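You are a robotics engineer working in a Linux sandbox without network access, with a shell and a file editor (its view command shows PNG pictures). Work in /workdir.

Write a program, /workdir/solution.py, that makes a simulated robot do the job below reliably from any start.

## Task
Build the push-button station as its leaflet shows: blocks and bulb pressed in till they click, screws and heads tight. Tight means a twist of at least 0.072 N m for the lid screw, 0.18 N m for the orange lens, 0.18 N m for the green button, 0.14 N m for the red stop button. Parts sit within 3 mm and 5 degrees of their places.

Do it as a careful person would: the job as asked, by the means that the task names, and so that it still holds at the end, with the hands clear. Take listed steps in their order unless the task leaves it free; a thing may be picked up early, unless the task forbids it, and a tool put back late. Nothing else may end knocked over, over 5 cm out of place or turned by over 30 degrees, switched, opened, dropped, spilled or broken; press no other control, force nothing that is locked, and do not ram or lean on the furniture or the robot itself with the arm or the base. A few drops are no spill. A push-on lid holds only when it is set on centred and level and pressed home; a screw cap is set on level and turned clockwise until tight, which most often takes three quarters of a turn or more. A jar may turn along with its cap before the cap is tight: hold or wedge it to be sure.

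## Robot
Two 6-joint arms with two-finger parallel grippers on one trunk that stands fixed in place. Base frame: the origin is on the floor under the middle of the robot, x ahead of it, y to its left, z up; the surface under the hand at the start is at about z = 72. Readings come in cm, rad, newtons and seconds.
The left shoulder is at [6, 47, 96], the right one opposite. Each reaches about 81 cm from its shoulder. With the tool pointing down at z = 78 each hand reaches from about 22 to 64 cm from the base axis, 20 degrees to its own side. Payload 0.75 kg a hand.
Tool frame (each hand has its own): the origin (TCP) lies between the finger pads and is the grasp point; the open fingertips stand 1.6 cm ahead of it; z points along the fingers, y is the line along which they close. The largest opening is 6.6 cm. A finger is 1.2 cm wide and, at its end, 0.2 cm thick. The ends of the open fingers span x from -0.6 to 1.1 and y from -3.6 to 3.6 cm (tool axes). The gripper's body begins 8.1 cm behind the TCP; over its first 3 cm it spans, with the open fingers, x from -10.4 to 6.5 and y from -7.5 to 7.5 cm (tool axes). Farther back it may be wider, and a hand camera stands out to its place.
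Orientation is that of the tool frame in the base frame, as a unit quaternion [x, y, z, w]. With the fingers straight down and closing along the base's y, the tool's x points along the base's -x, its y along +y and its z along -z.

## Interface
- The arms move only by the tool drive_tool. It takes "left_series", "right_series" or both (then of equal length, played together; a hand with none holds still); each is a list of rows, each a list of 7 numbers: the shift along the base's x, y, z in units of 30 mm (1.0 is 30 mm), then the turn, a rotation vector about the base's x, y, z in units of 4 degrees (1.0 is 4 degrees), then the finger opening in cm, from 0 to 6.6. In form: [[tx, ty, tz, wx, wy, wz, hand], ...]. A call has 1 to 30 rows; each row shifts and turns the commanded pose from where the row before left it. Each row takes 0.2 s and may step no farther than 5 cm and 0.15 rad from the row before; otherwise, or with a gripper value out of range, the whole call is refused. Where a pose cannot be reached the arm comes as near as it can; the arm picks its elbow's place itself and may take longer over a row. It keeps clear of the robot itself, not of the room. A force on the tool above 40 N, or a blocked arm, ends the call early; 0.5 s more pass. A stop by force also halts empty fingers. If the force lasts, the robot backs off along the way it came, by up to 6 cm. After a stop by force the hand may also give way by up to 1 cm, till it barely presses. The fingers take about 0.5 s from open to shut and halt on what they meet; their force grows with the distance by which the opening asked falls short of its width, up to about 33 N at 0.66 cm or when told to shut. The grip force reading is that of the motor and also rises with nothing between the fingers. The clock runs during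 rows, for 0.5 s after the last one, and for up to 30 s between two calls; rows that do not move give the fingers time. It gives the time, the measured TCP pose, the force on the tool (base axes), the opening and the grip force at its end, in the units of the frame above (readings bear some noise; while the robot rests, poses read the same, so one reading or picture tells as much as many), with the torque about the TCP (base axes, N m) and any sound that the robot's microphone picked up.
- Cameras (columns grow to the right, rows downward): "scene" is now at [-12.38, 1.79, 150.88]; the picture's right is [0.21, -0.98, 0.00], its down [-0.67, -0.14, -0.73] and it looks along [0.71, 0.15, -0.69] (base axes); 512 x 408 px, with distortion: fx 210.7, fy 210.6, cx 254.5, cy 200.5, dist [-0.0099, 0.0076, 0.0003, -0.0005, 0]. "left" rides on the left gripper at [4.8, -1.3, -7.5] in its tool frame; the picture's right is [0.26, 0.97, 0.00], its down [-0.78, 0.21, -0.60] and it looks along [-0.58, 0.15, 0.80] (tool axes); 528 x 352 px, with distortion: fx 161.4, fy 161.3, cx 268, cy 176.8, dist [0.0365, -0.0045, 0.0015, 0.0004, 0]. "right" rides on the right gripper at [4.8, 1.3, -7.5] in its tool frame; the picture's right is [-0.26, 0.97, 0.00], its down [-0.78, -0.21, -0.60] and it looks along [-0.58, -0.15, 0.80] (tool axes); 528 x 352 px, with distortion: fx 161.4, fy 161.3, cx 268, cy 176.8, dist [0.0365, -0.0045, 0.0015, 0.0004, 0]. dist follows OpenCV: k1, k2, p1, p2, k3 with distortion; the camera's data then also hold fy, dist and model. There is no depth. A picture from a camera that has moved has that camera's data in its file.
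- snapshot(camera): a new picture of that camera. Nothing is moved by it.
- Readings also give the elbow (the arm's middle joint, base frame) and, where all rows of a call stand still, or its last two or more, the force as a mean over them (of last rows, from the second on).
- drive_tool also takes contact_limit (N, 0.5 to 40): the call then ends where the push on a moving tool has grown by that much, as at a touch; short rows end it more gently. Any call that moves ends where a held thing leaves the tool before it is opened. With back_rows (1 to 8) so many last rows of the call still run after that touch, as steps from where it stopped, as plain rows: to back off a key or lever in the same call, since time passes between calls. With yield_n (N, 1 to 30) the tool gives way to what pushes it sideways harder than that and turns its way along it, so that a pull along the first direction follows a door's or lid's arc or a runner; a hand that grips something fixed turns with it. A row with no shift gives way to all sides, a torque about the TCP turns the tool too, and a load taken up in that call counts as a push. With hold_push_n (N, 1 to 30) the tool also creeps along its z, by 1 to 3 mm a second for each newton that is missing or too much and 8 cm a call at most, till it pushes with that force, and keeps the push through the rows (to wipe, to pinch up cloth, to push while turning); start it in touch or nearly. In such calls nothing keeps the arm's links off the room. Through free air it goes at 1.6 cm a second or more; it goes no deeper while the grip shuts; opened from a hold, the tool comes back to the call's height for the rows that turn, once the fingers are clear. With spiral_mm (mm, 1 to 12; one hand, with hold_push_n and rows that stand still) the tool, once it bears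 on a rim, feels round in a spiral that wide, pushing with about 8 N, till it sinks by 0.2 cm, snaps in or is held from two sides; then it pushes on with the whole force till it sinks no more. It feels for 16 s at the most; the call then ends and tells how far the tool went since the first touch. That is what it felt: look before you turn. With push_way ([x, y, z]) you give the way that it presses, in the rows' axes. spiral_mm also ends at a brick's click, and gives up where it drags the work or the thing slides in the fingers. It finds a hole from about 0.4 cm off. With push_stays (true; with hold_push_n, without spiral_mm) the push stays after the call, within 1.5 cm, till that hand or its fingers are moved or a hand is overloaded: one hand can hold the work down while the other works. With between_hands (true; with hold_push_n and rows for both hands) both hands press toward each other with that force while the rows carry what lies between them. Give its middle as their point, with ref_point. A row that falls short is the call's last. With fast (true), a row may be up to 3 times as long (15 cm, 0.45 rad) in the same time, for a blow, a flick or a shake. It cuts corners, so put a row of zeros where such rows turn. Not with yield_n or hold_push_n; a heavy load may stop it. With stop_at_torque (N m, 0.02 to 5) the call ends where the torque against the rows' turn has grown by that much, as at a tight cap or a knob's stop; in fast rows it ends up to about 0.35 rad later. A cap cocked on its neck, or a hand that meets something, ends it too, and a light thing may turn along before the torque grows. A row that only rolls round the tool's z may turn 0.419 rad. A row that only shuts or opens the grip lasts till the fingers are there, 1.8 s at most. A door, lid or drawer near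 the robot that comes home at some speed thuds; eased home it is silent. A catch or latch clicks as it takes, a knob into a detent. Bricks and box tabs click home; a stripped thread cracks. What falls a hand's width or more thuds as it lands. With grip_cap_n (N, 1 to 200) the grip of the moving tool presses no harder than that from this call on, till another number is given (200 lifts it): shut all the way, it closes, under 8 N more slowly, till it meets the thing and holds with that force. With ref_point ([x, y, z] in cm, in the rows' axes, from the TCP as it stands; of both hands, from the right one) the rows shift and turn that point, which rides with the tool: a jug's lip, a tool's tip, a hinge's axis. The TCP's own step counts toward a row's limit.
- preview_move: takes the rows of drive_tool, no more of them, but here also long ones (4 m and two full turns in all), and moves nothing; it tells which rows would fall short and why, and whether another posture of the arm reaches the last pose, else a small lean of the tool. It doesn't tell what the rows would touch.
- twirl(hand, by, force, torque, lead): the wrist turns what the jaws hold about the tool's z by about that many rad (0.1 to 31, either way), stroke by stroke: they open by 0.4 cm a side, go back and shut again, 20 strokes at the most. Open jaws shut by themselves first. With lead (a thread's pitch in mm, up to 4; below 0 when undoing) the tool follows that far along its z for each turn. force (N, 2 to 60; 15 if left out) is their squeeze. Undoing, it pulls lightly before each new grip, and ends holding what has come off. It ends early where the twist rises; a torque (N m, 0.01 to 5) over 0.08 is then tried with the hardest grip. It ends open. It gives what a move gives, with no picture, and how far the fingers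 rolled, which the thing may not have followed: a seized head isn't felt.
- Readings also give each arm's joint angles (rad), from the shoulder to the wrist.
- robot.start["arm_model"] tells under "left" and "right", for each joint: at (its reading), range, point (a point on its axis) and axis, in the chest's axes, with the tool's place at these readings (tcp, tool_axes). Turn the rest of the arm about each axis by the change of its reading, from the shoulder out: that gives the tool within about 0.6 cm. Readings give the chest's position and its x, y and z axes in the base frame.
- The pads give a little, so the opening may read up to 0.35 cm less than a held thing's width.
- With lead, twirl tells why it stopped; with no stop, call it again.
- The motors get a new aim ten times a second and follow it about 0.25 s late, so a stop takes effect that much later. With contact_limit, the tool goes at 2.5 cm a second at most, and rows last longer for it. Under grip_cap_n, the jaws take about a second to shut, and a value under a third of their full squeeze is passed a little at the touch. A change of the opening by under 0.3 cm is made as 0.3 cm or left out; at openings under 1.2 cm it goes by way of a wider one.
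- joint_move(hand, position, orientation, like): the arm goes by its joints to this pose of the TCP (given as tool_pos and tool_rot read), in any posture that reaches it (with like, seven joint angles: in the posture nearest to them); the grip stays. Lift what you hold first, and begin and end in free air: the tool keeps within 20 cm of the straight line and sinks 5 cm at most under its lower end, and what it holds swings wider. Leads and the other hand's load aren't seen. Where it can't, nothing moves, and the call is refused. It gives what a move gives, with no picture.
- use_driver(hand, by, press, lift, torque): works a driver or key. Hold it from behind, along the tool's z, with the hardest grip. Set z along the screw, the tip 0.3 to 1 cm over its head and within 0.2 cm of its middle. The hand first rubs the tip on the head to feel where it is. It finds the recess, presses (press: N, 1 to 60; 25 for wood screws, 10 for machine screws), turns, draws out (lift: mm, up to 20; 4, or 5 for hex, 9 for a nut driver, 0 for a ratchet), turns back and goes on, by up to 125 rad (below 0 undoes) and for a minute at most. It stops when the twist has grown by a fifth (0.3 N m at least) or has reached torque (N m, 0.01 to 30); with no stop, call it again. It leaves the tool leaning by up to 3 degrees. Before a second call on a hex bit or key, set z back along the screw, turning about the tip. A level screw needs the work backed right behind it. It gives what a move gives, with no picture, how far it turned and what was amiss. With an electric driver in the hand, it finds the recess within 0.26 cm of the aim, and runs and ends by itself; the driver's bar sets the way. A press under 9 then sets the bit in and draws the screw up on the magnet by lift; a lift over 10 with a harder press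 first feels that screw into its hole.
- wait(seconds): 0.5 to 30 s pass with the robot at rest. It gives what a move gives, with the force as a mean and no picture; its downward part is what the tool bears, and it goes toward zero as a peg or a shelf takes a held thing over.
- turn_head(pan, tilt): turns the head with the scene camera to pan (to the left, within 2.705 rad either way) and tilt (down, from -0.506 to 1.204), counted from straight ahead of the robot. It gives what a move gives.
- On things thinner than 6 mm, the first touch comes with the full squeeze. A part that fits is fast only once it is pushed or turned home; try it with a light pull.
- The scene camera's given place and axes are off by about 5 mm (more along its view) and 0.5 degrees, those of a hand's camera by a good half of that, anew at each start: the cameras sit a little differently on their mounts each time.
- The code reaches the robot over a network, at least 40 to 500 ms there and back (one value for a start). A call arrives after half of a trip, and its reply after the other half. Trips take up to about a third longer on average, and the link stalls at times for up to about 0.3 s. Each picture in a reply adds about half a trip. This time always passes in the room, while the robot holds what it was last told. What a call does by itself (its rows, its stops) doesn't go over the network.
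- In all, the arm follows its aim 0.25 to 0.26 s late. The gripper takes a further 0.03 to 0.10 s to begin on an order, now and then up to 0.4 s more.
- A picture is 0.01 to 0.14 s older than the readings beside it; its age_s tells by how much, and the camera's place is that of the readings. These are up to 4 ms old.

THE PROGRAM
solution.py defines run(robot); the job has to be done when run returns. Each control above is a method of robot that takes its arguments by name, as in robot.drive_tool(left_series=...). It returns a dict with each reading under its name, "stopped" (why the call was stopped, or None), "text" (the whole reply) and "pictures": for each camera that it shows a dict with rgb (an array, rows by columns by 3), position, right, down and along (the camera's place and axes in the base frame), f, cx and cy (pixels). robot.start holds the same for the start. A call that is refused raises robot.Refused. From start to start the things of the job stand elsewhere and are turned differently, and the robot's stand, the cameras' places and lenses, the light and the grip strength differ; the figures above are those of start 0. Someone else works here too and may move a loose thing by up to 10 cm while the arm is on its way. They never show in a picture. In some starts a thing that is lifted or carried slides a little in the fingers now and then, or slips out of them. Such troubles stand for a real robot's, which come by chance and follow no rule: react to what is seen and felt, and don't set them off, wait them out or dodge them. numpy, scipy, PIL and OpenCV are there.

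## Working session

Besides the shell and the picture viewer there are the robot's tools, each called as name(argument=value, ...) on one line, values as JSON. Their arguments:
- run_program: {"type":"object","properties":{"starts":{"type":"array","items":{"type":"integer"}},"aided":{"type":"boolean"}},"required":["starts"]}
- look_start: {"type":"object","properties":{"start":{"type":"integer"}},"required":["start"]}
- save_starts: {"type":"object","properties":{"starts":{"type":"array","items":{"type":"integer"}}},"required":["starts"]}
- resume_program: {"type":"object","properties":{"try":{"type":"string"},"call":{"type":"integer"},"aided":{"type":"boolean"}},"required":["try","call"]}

Start 0 reads:
clock: 0.0
left_tool_pos: [33.08, 12.4, 105.06]
left_tool_rot: [0.003, 1.0, 0.008, -0.007]
left_wrist_force: [0.2, 0.2, -0.7]
left_moment: [0.03, -0.01, -0.03]
left_finger_gap: 6.6
left_gripper_force: 0.2
left_joint angles: [0.906, 0.297, 0.0, 1.206, 0.002, 1.662, 0.901]
left_elbow: [14.91, 35.59, 123.0]
right_tool_pos: [27.74, -7.94, 106.4]
right_tool_rot: [-0.003, 1.0, -0.01, -0.006]
right_wrist_force: [-0.5, -0.2, 0.8]
right_moment: [-0.03, -0.01, 0.0]
right_finger_gap: 6.6
right_gripper_force: 0.1
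right_joint angles: [1.063, 0.333, 0.0, 1.105, 0.002, 1.728, 1.056]
right_elbow: [13.49, -33.5, 122.4]
chest position: [-0.01, -0.01, 96.0]
chest axes: [[1.0, 0.0, 0.0], [0.0, 1.0, 0.0], [0.0, 0.0, 1.0]]
head pan, tilt: [0.211, 0.759]
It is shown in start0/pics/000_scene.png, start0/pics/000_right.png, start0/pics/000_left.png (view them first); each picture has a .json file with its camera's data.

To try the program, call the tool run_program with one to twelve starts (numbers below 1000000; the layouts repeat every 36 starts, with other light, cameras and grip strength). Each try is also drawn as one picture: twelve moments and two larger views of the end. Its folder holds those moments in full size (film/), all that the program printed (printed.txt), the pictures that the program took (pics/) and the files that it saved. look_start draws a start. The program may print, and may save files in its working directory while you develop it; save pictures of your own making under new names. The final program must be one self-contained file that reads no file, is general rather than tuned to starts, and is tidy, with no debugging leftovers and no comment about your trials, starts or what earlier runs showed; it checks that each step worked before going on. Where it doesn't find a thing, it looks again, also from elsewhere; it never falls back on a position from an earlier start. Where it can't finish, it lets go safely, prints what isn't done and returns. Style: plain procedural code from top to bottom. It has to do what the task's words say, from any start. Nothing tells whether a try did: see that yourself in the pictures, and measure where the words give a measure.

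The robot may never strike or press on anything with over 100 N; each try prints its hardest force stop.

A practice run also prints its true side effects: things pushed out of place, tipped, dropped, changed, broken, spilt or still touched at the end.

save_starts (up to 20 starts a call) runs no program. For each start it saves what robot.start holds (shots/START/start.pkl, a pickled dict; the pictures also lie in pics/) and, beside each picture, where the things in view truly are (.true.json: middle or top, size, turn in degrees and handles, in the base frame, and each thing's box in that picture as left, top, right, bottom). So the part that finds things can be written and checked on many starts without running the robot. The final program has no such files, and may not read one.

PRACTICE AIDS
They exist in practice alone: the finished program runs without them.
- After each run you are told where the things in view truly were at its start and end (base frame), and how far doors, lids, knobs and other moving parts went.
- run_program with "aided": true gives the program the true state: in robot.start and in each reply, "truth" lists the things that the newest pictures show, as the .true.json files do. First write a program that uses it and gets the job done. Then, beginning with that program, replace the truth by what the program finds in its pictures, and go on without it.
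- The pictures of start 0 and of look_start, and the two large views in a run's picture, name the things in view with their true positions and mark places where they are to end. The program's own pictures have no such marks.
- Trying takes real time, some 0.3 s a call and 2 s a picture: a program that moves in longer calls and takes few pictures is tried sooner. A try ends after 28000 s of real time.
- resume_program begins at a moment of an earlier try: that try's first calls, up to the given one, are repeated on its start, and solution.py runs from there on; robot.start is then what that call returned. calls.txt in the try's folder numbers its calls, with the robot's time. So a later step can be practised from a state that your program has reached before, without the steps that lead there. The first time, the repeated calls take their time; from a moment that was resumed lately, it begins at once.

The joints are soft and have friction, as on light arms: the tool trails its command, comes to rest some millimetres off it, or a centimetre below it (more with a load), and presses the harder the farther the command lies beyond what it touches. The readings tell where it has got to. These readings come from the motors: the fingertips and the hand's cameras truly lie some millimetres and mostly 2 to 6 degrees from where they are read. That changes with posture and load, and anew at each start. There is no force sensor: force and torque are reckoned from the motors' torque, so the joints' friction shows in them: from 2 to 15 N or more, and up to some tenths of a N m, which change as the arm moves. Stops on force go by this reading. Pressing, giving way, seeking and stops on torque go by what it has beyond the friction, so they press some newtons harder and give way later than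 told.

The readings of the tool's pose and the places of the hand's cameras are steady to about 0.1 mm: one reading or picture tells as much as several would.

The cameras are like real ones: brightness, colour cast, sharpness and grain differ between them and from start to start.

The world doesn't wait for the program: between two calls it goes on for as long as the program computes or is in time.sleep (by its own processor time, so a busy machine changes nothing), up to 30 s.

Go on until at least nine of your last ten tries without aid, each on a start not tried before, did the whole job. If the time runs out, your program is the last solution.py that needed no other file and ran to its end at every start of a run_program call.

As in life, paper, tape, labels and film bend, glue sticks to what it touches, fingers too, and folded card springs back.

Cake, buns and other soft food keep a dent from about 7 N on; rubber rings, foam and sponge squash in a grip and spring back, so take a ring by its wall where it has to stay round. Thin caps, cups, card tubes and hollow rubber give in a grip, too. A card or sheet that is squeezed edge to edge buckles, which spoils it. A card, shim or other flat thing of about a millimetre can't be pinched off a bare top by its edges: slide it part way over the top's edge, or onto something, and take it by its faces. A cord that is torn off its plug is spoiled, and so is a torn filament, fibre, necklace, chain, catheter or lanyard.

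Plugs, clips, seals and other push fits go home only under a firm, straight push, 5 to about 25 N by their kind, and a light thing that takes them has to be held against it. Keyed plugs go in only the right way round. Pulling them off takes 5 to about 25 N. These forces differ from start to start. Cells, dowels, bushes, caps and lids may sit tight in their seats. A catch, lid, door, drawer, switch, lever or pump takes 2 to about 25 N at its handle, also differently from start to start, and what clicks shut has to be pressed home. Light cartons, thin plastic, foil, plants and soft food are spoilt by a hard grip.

```bash
cd /workdir; ls -laR . | head -50; cat start0/pics/*.json; nproc; free -g; python3 -V
```

```text
.:
total 16
drwxr-xr-x  4 agent agent 4096 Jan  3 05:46 .
drwxr-xr-x 22 root  root  4096 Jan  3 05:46 ..
drwxr-xr-x  2 agent agent 4096 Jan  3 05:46 pics
drwxr-xr-x  3 agent agent 4096 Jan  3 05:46 start0

./pics:
total 8
drwxr-xr-x 2 agent agent 4096 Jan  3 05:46 .
drwxr-xr-x 4 agent agent 4096 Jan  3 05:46 ..

./start0:
total 12
drwxr-xr-x 3 agent agent 4096 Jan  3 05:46 .
drwxr-xr-x 4 agent agent 4096 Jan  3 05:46 ..
drwxr-xr-x 2 agent agent 4096 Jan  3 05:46 pics

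./start0/pics:
total 792
drwxr-xr-x 2 agent agent   4096 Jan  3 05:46 .
drwxr-xr-x 3 agent agent   4096 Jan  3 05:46 ..
-rw-r--r-- 1 agent agent    272 Jan  1  1970 000_left.json
-rw-r--r-- 1 agent agent 264862 Jan  1  1970 000_left.png
-rw-r--r-- 1 agent agent    273 Jan  1  1970 000_right.json
-rw-r--r-- 1 agent agent 249166 Jan  1  1970 000_right.png
-rw-r--r-- 1 agent agent    274 Jan  1  1970 000_scene.json
-rw-r--r-- 1 agent agent 273397 Jan  1  1970 000_scene.png
{"position": [28.28, 10.97, 112.53], "right": [-0.2522, 0.9675, 0.0195], "down": [0.785, 0.1928, 0.5886], "along": [0.5657, 0.1638, -0.8082], "f": 161.4, "cx": 268.0, "cy": 176.8, "fy": 161.3, "dist": [0.0365, -0.0045, 0.0015, 0.0004, 0], "model": "radial", "age_s": 0.05}{"position": [22.99, -6.65, 113.94], "right": [0.2501, 0.968, -0.0218], "down": [0.784, -0.1892, 0.5912], "along": [0.5681, -0.165, -0.8063], "f": 161.4, "cx": 268.0, "cy": 176.8, "fy": 161.3, "dist": [0.0365, -0.0045, 0.0015, 0.0004, 0], "model": "radial", "age_s": 0.052}{"position": [-12.38, 1.79, 150.88], "right": [0.2104, -0.9776, 0.0], "down": [-0.6726, -0.1448, -0.7257], "along": [0.7094, 0.1527, -0.688], "f": 210.7, "cx": 254.5, "cy": 200.5, "fy": 210.6, "dist": [-0.0099, 0.0076, 0.0003, -0.0005, 0], "model": "radial", "age_s": 0.046}2
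               total        used        free      shared  buff/cache   available
Mem:               3           0           3           0           0           3
Swap:              0           0           0
Python 3.13.15
```

View /workdir/start0/pics/000_scene.png

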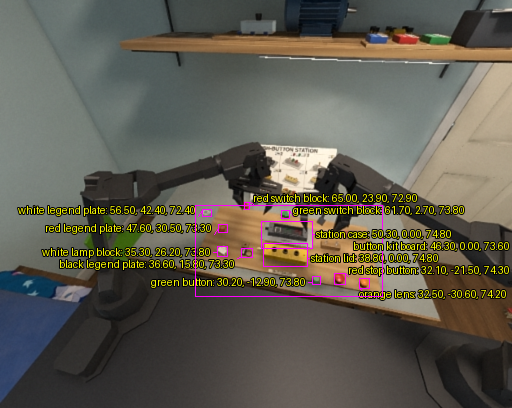

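View /workdir/start0/pics/000_right.png

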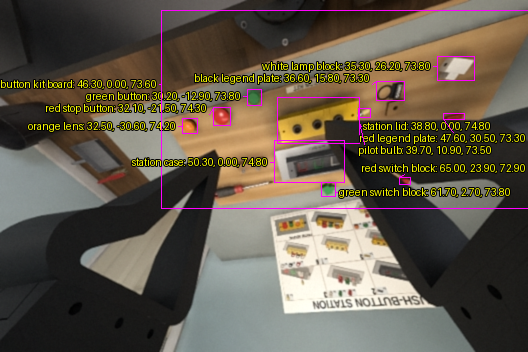

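View /workdir/start0/pics/000_left.png

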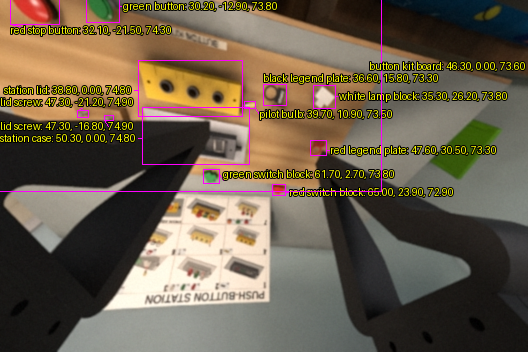

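save_starts(starts=[0,1,2,3,4,5,6,7,8,9,10,11,12,13,14,15,16,17,18,19])

```text
shots/0: start.pkl, pics/000_scene.true.json, pics/000_right.true.json, pics/000_left.true.json
shots/1: start.pkl, pics/000_scene.true.json, pics/000_right.true.json, pics/000_left.true.json
shots/2: start.pkl, pics/000_scene.true.json, pics/000_right.true.json, pics/000_left.true.json
shots/3: start.pkl, pics/000_scene.true.json, pics/000_right.true.json, pics/000_left.true.json
shots/4: start.pkl, pics/000_scene.true.json, pics/000_right.true.json, pics/000_left.true.json
shots/5: start.pkl, pics/000_scene.true.json, pics/000_right.true.json, pics/000_left.true.json
shots/6: start.pkl, pics/000_scene.true.json, pics/000_right.true.json, pics/000_left.true.json
shots/7: start.pkl, pics/000_scene.true.json, pics/000_right.true.json, pics/000_left.true.json
shots/8: start.pkl, pics/000_scene.true.json, pics/000_right.true.json, pics/000_left.true.json
shots/9: start.pkl, pics/000_scene.true.json, pics/000_right.true.json, pics/000_left.true.json
shots/10: start.pkl, pics/000_scene.true.json, pics/000_right.true.json, pics/000_left.true.json
shots/11: start.pkl, pics/000_scene.true.json, pics/000_right.true.json, pics/000_left.true.json
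shots/12: start.pkl, pics/000_scene.true.json, pics/000_right.true.json, pics/000_left.true.json
shots/13: start.pkl, pics/000_scene.true.json, pics/000_right.true.json, pics/000_left.true.json
shots/14: start.pkl, pics/000_scene.true.json, pics/000_right.true.json, pics/000_left.true.json
shots/15: start.pkl, pics/000_scene.true.json, pics/000_right.true.json, pics/000_left.true.json
shots/16: start.pkl, pics/000_scene.true.json, pics/000_right.true.json, pics/000_left.true.json
shots/17: start.pkl, pics/000_scene.true.json, pics/000_right.true.json, pics/000_left.true.json
shots/18: start.pkl, pics/000_scene.true.json, pics/000_right.true.json, pics/000_left.true.json
shots/19: start.pkl, pics/000_scene.true.json, pics/000_right.true.json, pics/000_left.true.json
```

save_starts(starts=[20,21,22,23,24,25,26,27,28,29,30,31,32,33,34,35,36,37,38,39])

```text
shots/20: start.pkl, pics/000_scene.true.json, pics/000_right.true.json, pics/000_left.true.json
shots/21: start.pkl, pics/000_scene.true.json, pics/000_right.true.json, pics/000_left.true.json
shots/22: start.pkl, pics/000_scene.true.json, pics/000_right.true.json, pics/000_left.true.json
shots/23: start.pkl, pics/000_scene.true.json, pics/000_right.true.json, pics/000_left.true.json
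shots/24: start.pkl, pics/000_scene.true.json, pics/000_right.true.json, pics/000_left.true.json
shots/25: start.pkl, pics/000_scene.true.json, pics/000_right.true.json, pics/000_left.true.json
shots/26: start.pkl, pics/000_scene.true.json, pics/000_right.true.json, pics/000_left.true.json
shots/27: start.pkl, pics/000_scene.true.json, pics/000_right.true.json, pics/000_left.true.json
shots/28: start.pkl, pics/000_scene.true.json, pics/000_right.true.json, pics/000_left.true.json
shots/29: start.pkl, pics/000_scene.true.json, pics/000_right.true.json, pics/000_left.true.json
shots/30: start.pkl, pics/000_scene.true.json, pics/000_right.true.json, pics/000_left.true.json
shots/31: start.pkl, pics/000_scene.true.json, pics/000_right.true.json, pics/000_left.true.json
shots/32: start.pkl, pics/000_scene.true.json, pics/000_right.true.json, pics/000_left.true.json
shots/33: start.pkl, pics/000_scene.true.json, pics/000_right.true.json, pics/000_left.true.json
shots/34: start.pkl, pics/000_scene.true.json, pics/000_right.true.json, pics/000_left.true.json
shots/35: start.pkl, pics/000_scene.true.json, pics/000_right.true.json, pics/000_left.true.json
shots/36: start.pkl, pics/000_scene.true.json, pics/000_right.true.json, pics/000_left.true.json
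shots/37: start.pkl, pics/000_scene.true.json, pics/000_right.true.json, pics/000_left.true.json
shots/38: start.pkl, pics/000_scene.true.json, pics/000_right.true.json, pics/000_left.true.json
shots/39: start.pkl, pics/000_scene.true.json, pics/000_right.true.json, pics/000_left.true.json
```

```bash
cd /workdir; ls shots/0 shots/0/pics; cat shots/0/pics/*.true.json; python3 -c "
import pickle
d=pickle.load(open('shots/0/start.pkl','rb'))
for k,v in d.items():
    if k=='pictures':
        for c,p in v.items():
            print(c,{kk:(vv if kk!='rgb' else vv.shape) for kk,vv in p.items()})
    else: print(k,':',v)
"
```

```text
shots/0:
pics
start.pkl

shots/0/pics:
000_left.json
000_left.png
000_left.true.json
000_right.json
000_right.png
000_right.true.json
000_scene.json
000_scene.png
000_scene.true.json
{"time_s": 0.0, "things": [{"name": "station lid", "centre": [38.8, 0.0, 74.8], "size": [17.6, 5.8, 3.9], "yaw": -90.0, "tilt": 0, "foot_top_z": [72.9, 76.8], "box": [138, 60, 242, 116]}, {"name": "white legend plate", "centre": [56.5, 42.4, 72.4], "size": [3.1, 4.5, 0.9], "yaw": -24.0, "tilt": 0, "foot_top_z": [72.0, 72.9]}, {"name": "black legend plate", "centre": [36.6, 15.8, 73.3], "size": [3.1, 4.5, 0.9], "yaw": 177.0, "tilt": 0, "foot_top_z": [72.9, 73.8], "box": [263, 84, 286, 105]}, {"name": "red legend plate", "centre": [47.6, 30.5, 73.3], "size": [3.1, 4.5, 0.9], "yaw": -90.0, "tilt": 0, "foot_top_z": [72.9, 73.8], "box": [310, 140, 326, 155]}, {"name": "white lamp block", "centre": [35.3, 26.2, 73.8], "size": [1.8, 3.8, 3.3], "yaw": 158.0, "tilt": 90, "foot_top_z": [72.9, 74.7], "box": [313, 85, 335, 108]}, {"name": "green switch block", "centre": [61.7, 2.7, 73.8], "size": [1.8, 3.8, 3.8], "yaw": -10.0, "tilt": 90, "foot_top_z": [72.9, 74.7], "box": [203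, 169, 219, 183]}, {"name": "red switch block", "centre": [65.0, 23.9, 72.9], "size": [1.8, 3.8, 3.8], "yaw": 177.0, "tilt": 90, "foot_top_z": [72.0, 73.8], "box": [272, 184, 285, 195]}, {"name": "pilot bulb", "centre": [39.7, 10.9, 73.5], "size": [1.2, 1.2, 2.6], "yaw": -71.0, "tilt": 90, "foot_top_z": [72.9, 74.1], "box": [244, 101, 255, 108]}, {"name": "lid screw", "centre": [47.3, -16.8, 74.9], "size": [0.9, 0.9, 4.0], "yaw": -90.0, "tilt": 0, "foot_top_z": [72.9, 76.9], "box": [104, 115, 113, 120]}, {"name": "lid screw", "centre": [47.3, -21.2, 74.9], "size": [0.9, 0.9, 4.0], "yaw": -90.0, "tilt": 0, "foot_top_z": [72.9, 76.9], "box": [77, 110, 88, 117]}, {"name": "orange lens", "centre": [32.5, -30.6, 74.2], "size": [3.0, 3.0, 2.7], "yaw": 160.0, "tilt": 0, "foot_top_z": [72.9, 75.6]}, {"name": "green button", "centre": [30.2, -12.9, 73.8], "size": [3.0, 3.0, 1.8], "yaw": -150.0, "tilt": 0, "foot_top_z": [72.9, 74.7], "box": [86, -4, 119, 22]}, {"name": "red stop button", "centre": [32.1, -21.5, 74.3], "size": [3.8, 3.8, 2.9], "yaw": -164.0, "tilt": 0, "foot_top_z": [72.9, 75.8], "box": [10, -6, 59, 24]}, {"name": "button kit board", "centre": [46.3, 0.0, 73.6], "size": [74.0, 33.0, 3.3], "yaw": -90.0, "tilt": 0, "foot_top_z": [72.0, 75.3], "box": [-6, -6, 381, 191]}, {"name": "station case", "centre": [50.3, 0.0, 74.8], "size": [23.0, 11.0, 3.9], "yaw": -90.0, "tilt": 0, "foot_top_z": [72.9, 76.8], "box": [142, 107, 249, 164]}]}{"time_s": 0.0, "things": [{"name": "station lid", "centre": [38.8, 0.0, 74.8], "size": [17.6, 5.8, 3.9], "yaw": -90.0, "tilt": 0, "foot_top_z": [72.9, 76.8], "box": [277, 97, 359, 143]}, {"name": "white legend plate", "centre": [56.5, 42.4, 72.4], "size": [3.1, 4.5, 0.9], "yaw": -24.0, "tilt": 0, "foot_top_z": [72.0, 72.9]}, {"name": "black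 legend plate", "centre": [36.6, 15.8, 73.3], "size": [3.1, 4.5, 0.9], "yaw": 177.0, "tilt": 0, "foot_top_z": [72.9, 73.8], "box": [376, 81, 404, 100]}, {"name": "red legend plate", "centre": [47.6, 30.5, 73.3], "size": [3.1, 4.5, 0.9], "yaw": -90.0, "tilt": 0, "foot_top_z": [72.9, 73.8], "box": [443, 113, 464, 119]}, {"name": "white lamp block", "centre": [35.3, 26.2, 73.8], "size": [1.8, 3.8, 3.3], "yaw": 158.0, "tilt": 90, "foot_top_z": [72.9, 74.7], "box": [437, 56, 474, 80]}, {"name": "green switch block", "centre": [61.7, 2.7, 73.8], "size": [1.8, 3.8, 3.8], "yaw": -10.0, "tilt": 90, "foot_top_z": [72.9, 74.7], "box": [321, 182, 335, 196]}, {"name": "red switch block", "centre": [65.0, 23.9, 72.9], "size": [1.8, 3.8, 3.8], "yaw": 177.0, "tilt": 90, "foot_top_z": [72.0, 73.8], "box": [399, 177, 410, 184]}, {"name": "pilot bulb", "centre": [39.7, 10.9, 73.5], "size": [1.2, 1.2, 2.6], "yaw": -71.0, "tilt": 90, "foot_top_z": [72.9, 74.1], "box": [358, 108, 370, 117]}, {"name": "lid screw", "centre": [47.3, -16.8, 74.9], "size": [0.9, 0.9, 4.0], "yaw": -90.0, "tilt": 0, "foot_top_z": [72.9, 76.9]}, {"name": "lid screw", "centre": [47.3, -21.2, 74.9], "size": [0.9, 0.9, 4.0], "yaw": -90.0, "tilt": 0, "foot_top_z": [72.9, 76.9]}, {"name": "orange lens", "centre": [32.5, -30.6, 74.2], "size": [3.0, 3.0, 2.7], "yaw": 160.0, "tilt": 0, "foot_top_z": [72.9, 75.6], "box": [182, 118, 197, 133]}, {"name": "green button", "centre": [30.2, -12.9, 73.8], "size": [3.0, 3.0, 1.8], "yaw": -150.0, "tilt": 0, "foot_top_z": [72.9, 74.7], "box": [247, 89, 261, 105]}, {"name": "red stop button", "centre": [32.1, -21.5, 74.3], "size": [3.8, 3.8, 2.9], "yaw": -164.0, "tilt": 0, "foot_top_z": [72.9, 75.8], "box": [213, 107, 230, 125]}, {"name": "button kit board", "centre": [46.3, 0.0, 73.6],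 "size": [74.0, 33.0, 3.3], "yaw": -90.0, "tilt": 0, "foot_top_z": [72.0, 75.3], "box": [161, 10, 540, 208]}, {"name": "station case", "centre": [50.3, 0.0, 74.8], "size": [23.0, 11.0, 3.9], "yaw": -90.0, "tilt": 0, "foot_top_z": [72.9, 76.8], "box": [274, 140, 344, 182]}]}{"time_s": 0.0, "things": [{"name": "station lid", "centre": [38.8, 0.0, 74.8], "size": [17.6, 5.8, 3.9], "yaw": -90.0, "tilt": 0, "foot_top_z": [72.9, 76.8], "box": [263, 243, 307, 266]}, {"name": "white legend plate", "centre": [56.5, 42.4, 72.4], "size": [3.1, 4.5, 0.9], "yaw": -24.0, "tilt": 0, "foot_top_z": [72.0, 72.9], "box": [202, 209, 211, 216]}, {"name": "black legend plate", "centre": [36.6, 15.8, 73.3], "size": [3.1, 4.5, 0.9], "yaw": 177.0, "tilt": 0, "foot_top_z": [72.9, 73.8], "box": [241, 248, 252, 257]}, {"name": "red legend plate", "centre": [47.6, 30.5, 73.3], "size": [3.1, 4.5, 0.9], "yaw": -90.0, "tilt": 0, "foot_top_z": [72.9, 73.8], "box": [218, 224, 227, 232]}, {"name": "white lamp block", "centre": [35.3, 26.2, 73.8], "size": [1.8, 3.8, 3.3], "yaw": 158.0, "tilt": 90, "foot_top_z": [72.9, 74.7], "box": [217, 246, 227, 256]}, {"name": "green switch block", "centre": [61.7, 2.7, 73.8], "size": [1.8, 3.8, 3.8], "yaw": -10.0, "tilt": 90, "foot_top_z": [72.9, 74.7], "box": [281, 210, 289, 218]}, {"name": "red switch block", "centre": [65.0, 23.9, 72.9], "size": [1.8, 3.8, 3.8], "yaw": 177.0, "tilt": 90, "foot_top_z": [72.0, 73.8], "box": [244, 202, 249, 209]}, {"name": "pilot bulb", "centre": [39.7, 10.9, 73.5], "size": [1.2, 1.2, 2.6], "yaw": -71.0, "tilt": 90, "foot_top_z": [72.9, 74.1]}, {"name": "lid screw", "centre": [47.3, -16.8, 74.9], "size": [0.9, 0.9, 4.0], "yaw": -90.0, "tilt": 0, "foot_top_z": [72.9, 76.9]}, {"name": "lid screw", "centre": [47.3, -21.2, 74.9], "size": [0.9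, 0.9, 4.0], "yaw": -90.0, "tilt": 0, "foot_top_z": [72.9, 76.9]}, {"name": "orange lens", "centre": [32.5, -30.6, 74.2], "size": [3.0, 3.0, 2.7], "yaw": 160.0, "tilt": 0, "foot_top_z": [72.9, 75.6], "box": [359, 278, 369, 288]}, {"name": "green button", "centre": [30.2, -12.9, 73.8], "size": [3.0, 3.0, 1.8], "yaw": -150.0, "tilt": 0, "foot_top_z": [72.9, 74.7], "box": [312, 276, 320, 284]}, {"name": "red stop button", "centre": [32.1, -21.5, 74.3], "size": [3.8, 3.8, 2.9], "yaw": -164.0, "tilt": 0, "foot_top_z": [72.9, 75.8], "box": [334, 273, 345, 284]}, {"name": "button kit board", "centre": [46.3, 0.0, 73.6], "size": [74.0, 33.0, 3.3], "yaw": -90.0, "tilt": 0, "foot_top_z": [72.0, 75.3], "box": [195, 205, 382, 296]}, {"name": "station case", "centre": [50.3, 0.0, 74.8], "size": [23.0, 11.0, 3.9], "yaw": -90.0, "tilt": 0, "foot_top_z": [72.9, 76.8], "box": [261, 221, 312, 248]}]}stopped : None
text : clock: 0.0
left_tool_pos: [33.08, 12.4, 105.06]
left_tool_rot: [0.003, 1.0, 0.008, -0.007]
left_wrist_force: [0.2, 0.2, -0.7]
left_moment: [0.03, -0.01, -0.03]
left_finger_gap: 6.6
left_gripper_force: 0.2
left_joint angles: [0.906, 0.297, 0.0, 1.206, 0.002, 1.662, 0.901]
left_elbow: [14.91, 35.59, 123.0]
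right_tool_pos: [27.74, -7.94, 106.4]
right_tool_rot: [-0.003, 1.0, -0.01, -0.006]
right_wrist_force: [-0.5, -0.2, 0.8]
right_moment: [-0.03, -0.01, 0.0]
right_finger_gap: 6.6
right_gripper_force: 0.1
right_joint angles: [1.063, 0.333, 0.0, 1.105, 0.002, 1.728, 1.056]
right_elbow: [13.49, -33.5, 122.4]
chest position: [-0.01, -0.01, 96.0]
chest axes: [[1.0, 0.0, 0.0], [0.0, 1.0, 0.0], [0.0, 0.0, 1.0]]
head pan, tilt: [0.211, 0.759]
clock : 0.0
left_tool_pos : [33.08, 12.4, 105.06]
left_tool_rot : [0.003, 1.0, 0.008, -0.007]
left_wrist_force : [0.2, 0.2, -0.7]
left_moment : [0.03, -0.01, -0.03]
left_finger_gap : 6.6
left_gripper_force : 0.2
left_joint angles : [0.906, 0.297, 0.0, 1.206, 0.002, 1.662, 0.901]
left_elbow : [14.91, 35.59, 123.0]
right_tool_pos : [27.74, -7.94, 106.4]
right_tool_rot : [-0.003, 1.0, -0.01, -0.006]
right_wrist_force : [-0.5, -0.2, 0.8]
right_moment : [-0.03, -0.01, 0.0]
right_finger_gap : 6.6
right_gripper_force : 0.1
right_joint angles : [1.063, 0.333, 0.0, 1.105, 0.002, 1.728, 1.056]
right_elbow : [13.49, -33.5, 122.4]
chest position : [-0.01, -0.01, 96.0]
chest axes : [[1.0, 0.0, 0.0], [0.0, 1.0, 0.0], [0.0, 0.0, 1.0]]
head pan, tilt : [0.211, 0.759]
scene {'position': array([-12.38,   1.79, 150.88]), 'right': array([ 0.2104, -0.9776,  0.    ]), 'down': array([-0.6726, -0.1448, -0.7257]), 'along': array([ 0.7094,  0.1527, -0.688 ]), 'f': 210.7, 'cx': 254.5, 'cy': 200.5, 'fy': 210.6, 'dist': array([-0.0099,  0.0076,  0.0003, -0.0005,  0.    ]), 'model': 'radial', 'age_s': 0.046, 'rgb': (408, 512, 3)}
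right {'position': array([ 22.99,  -6.65, 113.94]), 'right': array([ 0.2501,  0.968 , -0.0218]), 'down': array([ 0.784 , -0.1892,  0.5912]), 'along': array([ 0.5681, -0.165 , -0.8063]), 'f': 161.4, 'cx': 268.0, 'cy': 176.8, 'fy': 161.3, 'dist': array([ 0.0365, -0.0045,  0.0015,  0.0004,  0.    ]), 'model': 'radial', 'age_s': 0.052, 'rgb': (352, 528, 3)}
left {'position': array([ 28.28,  10.97, 112.53]), 'right': array([-0.2522,  0.9675,  0.0195]), 'down': array([0.785 , 0.1928, 0.5886]), 'along': array([ 0.5657,  0.1638, -0.8082]), 'f': 161.4, 'cx': 268.0, 'cy': 176.8, 'fy': 161.3, 'dist': array([ 0.0365, -0.0045,  0.0015,  0.0004,  0.    ]), 'model': 'radial', 'age_s': 0.05, 'rgb': (352, 528, 3)}
arm_model : {'left': {'at': [0.90513, 0.29601, 0.0, 1.20567, 0.00262, 1.66173, 0.89989], 'range': [[-3.05433, 3.05433], [-1.81514, 1.22173], [0.0, 0.0], [0.03491, 3.10669], [-3.05433, 3.05433], [-1.8326, 2.19911], [-3.05433, 3.05433]], 'point': [[6.0, 47.0, -4.8], [6.0, 47.0, 0.0], [6.0, 47.0, 0.0], [14.92, 35.64, 26.96], [27.24, 19.95, 28.34], [33.41, 12.1, 29.03], [33.24, 12.26, 18.56]], 'axis': [[0.0, 0.0, -1.0], [0.7865, 0.6176, 0.0], [0.0, 0.0, 0.0], [0.7865, 0.6176, 0.0], [-0.6161, 0.7846, -0.0691], [0.7866, 0.6175, -0.0026], [0.0154, -0.0155, 0.9998]], 'slides': [False, False, False, False, False, False, False], 'tcp': [33.1, 12.41, 9.06], 'tool_axes': [[-0.9999, 0.0045, 0.0147], [0.0048, 0.9999, 0.0155], [-0.0146, 0.0155, -0.9998]]}, 'right': {'at': [1.06221, 0.33318, 0.0, 1.10479, 0.00122, 1.72735, 1.05645], 'range': [[-3.05433, 3.05433], [-1.81514, 1.22173], [0.0, 0.0], [0.03491, 3.10669], [-3.05433, 3.05433], [-1.8326, 2.19911], [-3.05433, 3.05433]], 'point': [[6.0, -47.0, -4.81], [6.0, -47.0, 0.0], [6.0, -47.0, 0.0], [13.52, -33.51, 26.4], [23.17, -16.2, 29.05], [28.0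, -7.54, 30.37], [27.87, -7.75, 19.9]], 'axis': [[0.0, 0.0, 1.0], [-0.8734, 0.487, 0.0], [0.0, 0.0, 0.0], [-0.8734, 0.487, 0.0], [0.4827, 0.8657, 0.1323], [-0.8735, 0.4868, 0.0012], [-0.0127, -0.0203, -0.9997]], 'slides': [False, False, False, False, False, False, False], 'tcp': [27.75, -7.95, 10.4], 'tool_axes': [[-0.9999, -0.0051, 0.012], [-0.0053, 0.9998, -0.0202], [-0.0119, -0.0203, -0.9997]]}}
```

```bash
cd /workdir; mkdir -p dev v; cat > dev/tr.py <<'E'
import json,sys
for s in range(40):
    th={}
    L=[]
    for c in ['scene','left','right']:
        for t in json.load(open(f'shots/{s}/pics/000_{c}.true.json'))['things']:
            k=(t['name'],tuple(t['centre']))
            if k not in th: th[k]=t
    print('---',s)
    for k,t in sorted(th.items()):
        print('  ',t['name'],t['centre'],t['size'],t['yaw'],t['tilt'],t['foot_top_z'],{a:b for a,b in t.items() if a not in('name','centre','size','yaw','tilt','foot_top_z','box')} or '')
E
python3 dev/tr.py > v/truth.txt; head -120 v/truth.txt
```

```text
--- 0
   black legend plate [36.6, 15.8, 73.3] [3.1, 4.5, 0.9] 177.0 0 [72.9, 73.8] 
   button kit board [46.3, 0.0, 73.6] [74.0, 33.0, 3.3] -90.0 0 [72.0, 75.3] 
   green button [30.2, -12.9, 73.8] [3.0, 3.0, 1.8] -150.0 0 [72.9, 74.7] 
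   green switch block [61.7, 2.7, 73.8] [1.8, 3.8, 3.8] -10.0 90 [72.9, 74.7] 
   lid screw [47.3, -21.2, 74.9] [0.9, 0.9, 4.0] -90.0 0 [72.9, 76.9] 
   lid screw [47.3, -16.8, 74.9] [0.9, 0.9, 4.0] -90.0 0 [72.9, 76.9] 
   orange lens [32.5, -30.6, 74.2] [3.0, 3.0, 2.7] 160.0 0 [72.9, 75.6] 
   pilot bulb [39.7, 10.9, 73.5] [1.2, 1.2, 2.6] -71.0 90 [72.9, 74.1] 
   red legend plate [47.6, 30.5, 73.3] [3.1, 4.5, 0.9] -90.0 0 [72.9, 73.8] 
   red stop button [32.1, -21.5, 74.3] [3.8, 3.8, 2.9] -164.0 0 [72.9, 75.8] 
   red switch block [65.0, 23.9, 72.9] [1.8, 3.8, 3.8] 177.0 90 [72.0, 73.8] 
   station case [50.3, 0.0, 74.8] [23.0, 11.0, 3.9] -90.0 0 [72.9, 76.8] 
   station lid [38.8, 0.0, 74.8] [17.6, 5.8, 3.9] -90.0 0 [72.9, 76.8] 
   white lamp block [35.3, 26.2, 73.8] [1.8, 3.8, 3.3] 158.0 90 [72.9, 74.7] 
   white legend plate [56.5, 42.4, 72.4] [3.1, 4.5, 0.9] -24.0 0 [72.0, 72.9] 
--- 1
   black legend plate [30.7, 21.3, 73.3] [3.1, 4.5, 0.9] 160.0 0 [72.9, 73.8] 
   button kit board [41.3, -5.0, 73.6] [74.0, 33.0, 3.3] -90.0 0 [72.0, 75.3] 
   green button [24.9, -34.8, 73.8] [3.0, 3.0, 1.8] 138.0 0 [72.9, 74.7] 
   green switch block [56.1, -3.7, 73.8] [1.8, 3.8, 3.8] -89.0 90 [72.9, 74.7] 
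   lid screw [42.3, -26.2, 74.9] [0.9, 0.9, 4.0] -90.0 0 [72.9, 76.9] 
   lid screw [42.3, -21.8, 74.9] [0.9, 0.9, 4.0] -90.0 0 [72.9, 76.9] 
   orange lens [33.4, -17.1, 74.2] [3.0, 3.0, 2.7] -105.0 0 [72.9, 75.6] 
   pilot bulb [36.4, 21.8, 73.5] [1.2, 1.2, 2.6] 48.0 90 [72.9, 74.1] 
   red legend plate [42.4, 36.7, 72.4] [3.1, 4.5, 0.9] -80.0 0 [72.0, 72.9] 
   red screwdriver [50.3, -29.5, 74.4] [20.4, 3.4, 3.1] 90.0 0 [72.9, 76.0] {'handles': [[50.3, -35.1, 74.4]]}
   red stop button [29.3, -23.5, 74.3] [3.8, 3.8, 2.9] 25.0 0 [72.9, 75.8] 
   red switch block [60.7, 13.4, 72.9] [1.8, 3.8, 3.8] 4.0 90 [72.0, 73.8] 
   station case [45.3, -5.0, 74.8] [23.0, 11.0, 3.9] -90.0 0 [72.9, 76.8] 
   station lid [33.8, -5.0, 74.8] [17.6, 5.8, 3.9] -90.0 0 [72.9, 76.8] 
   white lamp block [31.5, 10.6, 73.8] [1.8, 3.8, 3.3] 9.0 90 [72.9, 74.7] 
   white legend plate [53.7, 28.5, 73.3] [3.1, 4.5, 0.9] -169.0 0 [72.9, 73.8] 
--- 2
   black legend plate [26.3, 13.9, 73.3] [3.1, 4.5, 0.9] 34.0 0 [72.9, 73.8] 
   button kit board [41.3, 5.0, 73.6] [74.0, 33.0, 3.3] -90.0 0 [72.0, 75.3] 
   green button [37.0, -36.8, 72.9] [3.0, 3.0, 1.8] -167.0 180 [72.0, 73.8] 
   green switch block [55.4, 19.2, 73.8] [1.8, 3.8, 3.8] 148.0 90 [72.9, 74.7] 
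   lid screw [42.3, -16.2, 74.9] [0.9, 0.9, 4.0] -90.0 0 [72.9, 76.9] 
   lid screw [42.3, -11.8, 74.9] [0.9, 0.9, 4.0] -90.0 0 [72.9, 76.9] 
   orange lens [27.2, -21.3, 74.2] [3.0, 3.0, 2.7] -169.0 0 [72.9, 75.6] 
   pilot bulb [31.7, 31.2, 73.5] [1.2, 1.2, 2.6] -47.0 90 [72.9, 74.1] 
   red legend plate [54.6, 42.7, 73.3] [3.1, 4.5, 0.9] -164.0 23 [72.0, 74.5] 
   red screwdriver [50.3, -19.5, 74.4] [20.4, 3.4, 3.1] 90.0 0 [72.9, 76.0] {'handles': [[50.3, -25.1, 74.4]]}
   red stop button [28.5, -12.3, 74.3] [3.8, 3.8, 2.9] 45.0 0 [72.9, 75.8] 
   red switch block [56.2, 0.9, 73.8] [1.8, 3.8, 3.8] -17.0 90 [72.9, 74.7] 
   station case [45.3, 5.0, 74.8] [23.0, 11.0, 3.9] -90.0 0 [72.9, 76.8] 
   station lid [33.8, 5.0, 74.8] [17.6, 5.8, 3.9] -90.0 0 [72.9, 76.8] 
   white lamp block [37.3, 43.7, 73.4] [1.8, 3.8, 3.3] 76.0 90 [72.0, 74.8] 
   white legend plate [47.4, 46.8, 72.4] [3.1, 4.5, 0.9] -68.0 0 [72.0, 72.9] 
--- 3
   black legend plate [47.6, 29.0, 73.3] [3.1, 4.5, 0.9] -90.0 0 [72.9, 73.8] 
   button kit board [46.3, 5.0, 73.6] [74.0, 33.0, 3.3] -90.0 0 [72.0, 75.3] 
   green button [29.1, -6.8, 73.5] [3.0, 3.0, 1.8] -95.0 31 [71.9, 75.2] 
   green switch block [58.8, 10.0, 73.8] [1.8, 3.8, 3.8] 33.0 90 [72.9, 74.7] 
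   lid screw [47.3, -16.2, 74.9] [0.9, 0.9, 4.0] -90.0 0 [72.9, 76.9] 
   lid screw [47.3, -11.8, 74.9] [0.9, 0.9, 4.0] -90.0 0 [72.9, 76.9] 
   orange lens [33.1, -20.5, 74.2] [3.0, 3.0, 2.7] -170.0 0 [72.9, 75.6] 
   pilot bulb [46.4, 19.4, 73.5] [1.2, 1.2, 2.6] 88.0 90 [72.9, 74.1] 
   red legend plate [47.6, 35.5, 73.3] [3.1, 4.5, 0.9] -90.0 0 [72.9, 73.8] 
   red screwdriver [55.3, -19.5, 74.4] [20.4, 3.4, 3.1] 90.0 0 [72.9, 76.0] {'handles': [[55.3, -25.1, 74.4]]}
   red stop button [30.5, -14.3, 74.3] [3.8, 3.8, 2.9] 127.0 0 [72.9, 75.8] 
   red switch block [59.8, 16.6, 73.8] [1.8, 3.8, 3.8] 81.0 90 [72.9, 74.7] 
   station case [50.3, 5.0, 74.8] [23.0, 11.0, 3.9] -90.0 0 [72.9, 76.8] 
   station lid [34.1, 10.1, 74.8] [17.6, 5.8, 3.9] -64.0 0 [72.9, 76.8] 
   white lamp block [36.2, 24.6, 73.8] [1.8, 3.8, 3.3] -65.0 90 [72.9, 74.7] 
   white legend plate [48.9, 44.6, 72.4] [3.1, 4.5, 0.9] -4.0 0 [72.0, 72.9] 
--- 4
   black legend plate [30.4, 15.1, 73.3] [3.1, 4.5, 0.9] -167.0 0 [72.9, 73.8] 
   button kit board [46.3, 0.0, 73.6] [74.0, 33.0, 3.3] -90.0 0 [72.0, 75.3] 
   green button [30.3, -30.7, 73.8] [3.0, 3.0, 1.8] -122.0 0 [72.9, 74.7] 
   green switch block [61.3, 5.3, 73.8] [1.8, 3.8, 3.8] -166.0 90 [72.9, 74.7] 
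   lid screw [47.3, -16.8, 74.9] [0.9, 0.9, 4.0] -90.0 0 [72.9, 76.9] 
   orange lens [31.7, -8.4, 74.2] [3.0, 3.0, 2.7] -127.0 0 [72.9, 75.6] 
   pilot bulb [44.1, 38.9, 72.6] [1.2, 1.2, 2.6] 124.0 90 [71.8, 73.4] 
   red legend plate [47.6, 30.5, 73.3] [3.1, 4.5, 0.9] -90.0 0 [72.9, 73.8] 
   red screwdriver [55.3, -24.5, 74.4] [20.4, 3.4, 3.1] 90.0 0 [72.9, 76.0] {'handles': [[55.3, -30.1, 74.4]]}
   red stop button [30.4, -14.3, 74.3] [3.8, 3.8, 2.9] -73.0 0 [72.9, 75.8] 
   red switch block [63.6, 27.1, 73.6] [1.8, 3.8, 3.8] 0.0 73 [71.9, 75.2] 
   station case [50.3, 0.0, 74.8] [23.0, 11.0, 3.9] -90.0 0 [72.9, 76.8] 
   station lid [38.8, 0.0, 74.8] [17.6, 5.8, 3.9] -90.0 0 [72.9, 76.8] 
   white lamp block [33.3, 21.2, 73.8] [1.8, 3.8, 3.3] -55.0 90 [72.9, 74.7] 
   white legend plate [58.9, 41.5, 72.4] [3.1, 4.5, 0.9] -17.0 0 [72.0, 72.9] 
--- 5
   black legend plate [34.8, 8.4, 73.3] [3.1, 4.5, 0.9] 160.0 0 [72.9, 73.8] 
   button kit board [46.3, -5.0, 73.6] [74.0, 33.0, 3.3] -90.0 0 [72.0, 75.3] 
   green button [34.9, -19.7, 73.8] [3.0, 3.0, 1.8] -53.0 0 [72.9, 74.7] 
   green switch block [64.4, 14.2, 73.4] [1.8, 3.8, 3.8] -9.0 72 [71.9, 74.8] 
   lid screw [47.3, -26.2, 74.9] [0.9, 0.9, 4.0] -90.0 0 [72.9, 76.9] 
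   lid screw [47.3, -21.8, 74.9] [0.9, 0.9, 4.0] -90.0 0 [72.9, 76.9] 
   orange lens [43.9, -49.8, 73.4] [3.0, 3.0, 2.7] 180.0 91 [71.6, 75.3] 
   pilot bulb [51.1, 8.7, 73.5] [1.2, 1.2, 2.6] -103.0 90 [72.8, 74.2] 
   red legend plate [44.4, 32.3, 73.2] [3.1, 4.5, 0.9] 88.0 33 [72.0, 74.5] 
   red screwdriver [55.3, -29.5, 74.4] [20.4, 3.4, 3.1] 90.0 0 [72.9, 76.0] {'handles': [[55.3, -35.1, 74.4]]}
   red stop button [33.2, -40.0, 74.3] [3.8, 3.8, 2.9] -165.0 0 [72.9, 75.8] 
   red switch block [62.5, 28.3, 73.8] [1.8, 3.8, 3.8] 17.0 90 [72.9, 74.7] 
   station case [50.3, -5.0, 74.8] [23.0, 11.0, 3.9] -90.0 0 [72.9, 76.8] 
   station lid [38.8, -5.0, 74.8] [17.6, 5.8, 3.9] -90.0 0 [72.9, 76.8] 
   white lamp block [40.2, -20.4, 73.8] [1.8, 3.8, 3.3] 157.0 90 [72.9, 74.7] 
   white legend plate [57.1, 36.5, 72.4] [3.1, 4.5, 0.9] -85.0 0 [72.0, 72.9] 
--- 6
   black legend plate [33.6, 21.9, 73.3] [3.1, 4.5, 0.9] 130.0 0 [72.9, 73.8] 
   button kit board [46.3, 0.0, 73.6] [74.0, 33.0, 3.3] -90.0 0 [72.0, 75.3] 
   green button [30.9, -26.9, 73.8] [3.0, 3.0, 1.8] 63.0 0 [72.9, 74.7] 
   green switch block [58.6, 14.0, 73.8] [1.8, 3.8, 3.8] 77.0 90 [72.9, 74.7] 
   lid screw [47.3, -21.2, 74.9] [0.9, 0.9, 4.0] -90.0 0 [72.9, 76.9] 
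   lid screw [47.3, -16.8, 74.9] [0.9, 0.9, 4.0] -90.0 0 [72.9, 76.9] 
   orange lens [40.4, -15.4, 74.2] [3.0, 3.0, 2.7] -74.0 0 [72.9, 75.6] 
   pilot bulb [31.0, -5.6, 73.5] [1.2, 1.2, 2.6] -25.0 90 [72.8, 74.2] 
   red legend plate [46.3, 38.3, 72.9] [3.1, 4.5, 0.9] 88.0 20 [72.0, 73.9] 
   red screwdriver [55.3, -24.5, 74.4] [20.4, 3.4, 3.1] 90.0 0 [72.9, 76.0] {'handles': [[55.3, -30.1, 74.4]]}
   red stop button [31.9, -18.2, 74.3] [3.8, 3.8, 2.9] -168.0 0 [72.9, 75.8] 
   red switch block [61.2, 9.6, 73.8] [1.8, 3.8, 3.8] -8.0 90 [72.9, 74.7] 
   station case [50.3, 0.0, 74.8] [23.0, 11.0, 3.9] -90.0 0 [72.9, 76.8] 
   station lid [34.2, 8.2, 74.8] [17.6, 5.8, 3.9] 104.0 0 [72.9, 76.8] 
   white lamp block [30.0, -11.0, 73.8] [1.8, 3.8, 3.3] 126.0 90 [72.9, 74.7] 
   white legend plate [58.2, 35.7, 73.4] [3.1, 4.5, 0.9] -179.0 0 [72.9, 73.8] 
--- 7
   black legend plate [42.6, 29.0, 73.3] [3.1, 4.5, 0.9] -90.0 0 [72.9, 73.8] 
   button kit board [41.3, 5.0, 73.6] [74.0, 33.0, 3.3] -90.0 0 [72.0, 75.3] 
```

```bash
cd /workdir; python3 -c "
import pickle,cv2,numpy as np
for s in [0,1,2,3]:
    d=pickle.load(open(f'shots/{s}/start.pkl','rb'))
    for c in d['pictures']:
        im=d['pictures'][c]['rgb'][...,::-1]
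        if c!='scene': im=im[::-1,::-1]
        cv2.imwrite(f'v/s{s}_{c}.png',cv2.resize(im,None,fx=3,fy=3,interpolation=cv2.INTER_CUBIC))
"; pip list 2>/dev/null; which gcc g++ cc
```

```text
which: no gcc in (/usr/local/sbin:/usr/local/bin:/usr/sbin:/usr/bin:/sbin:/bin)
which: no g++ in (/usr/local/sbin:/usr/local/bin:/usr/sbin:/usr/bin:/sbin:/bin)
which: no cc in (/usr/local/sbin:/usr/local/bin:/usr/sbin:/usr/bin:/sbin:/bin)
```

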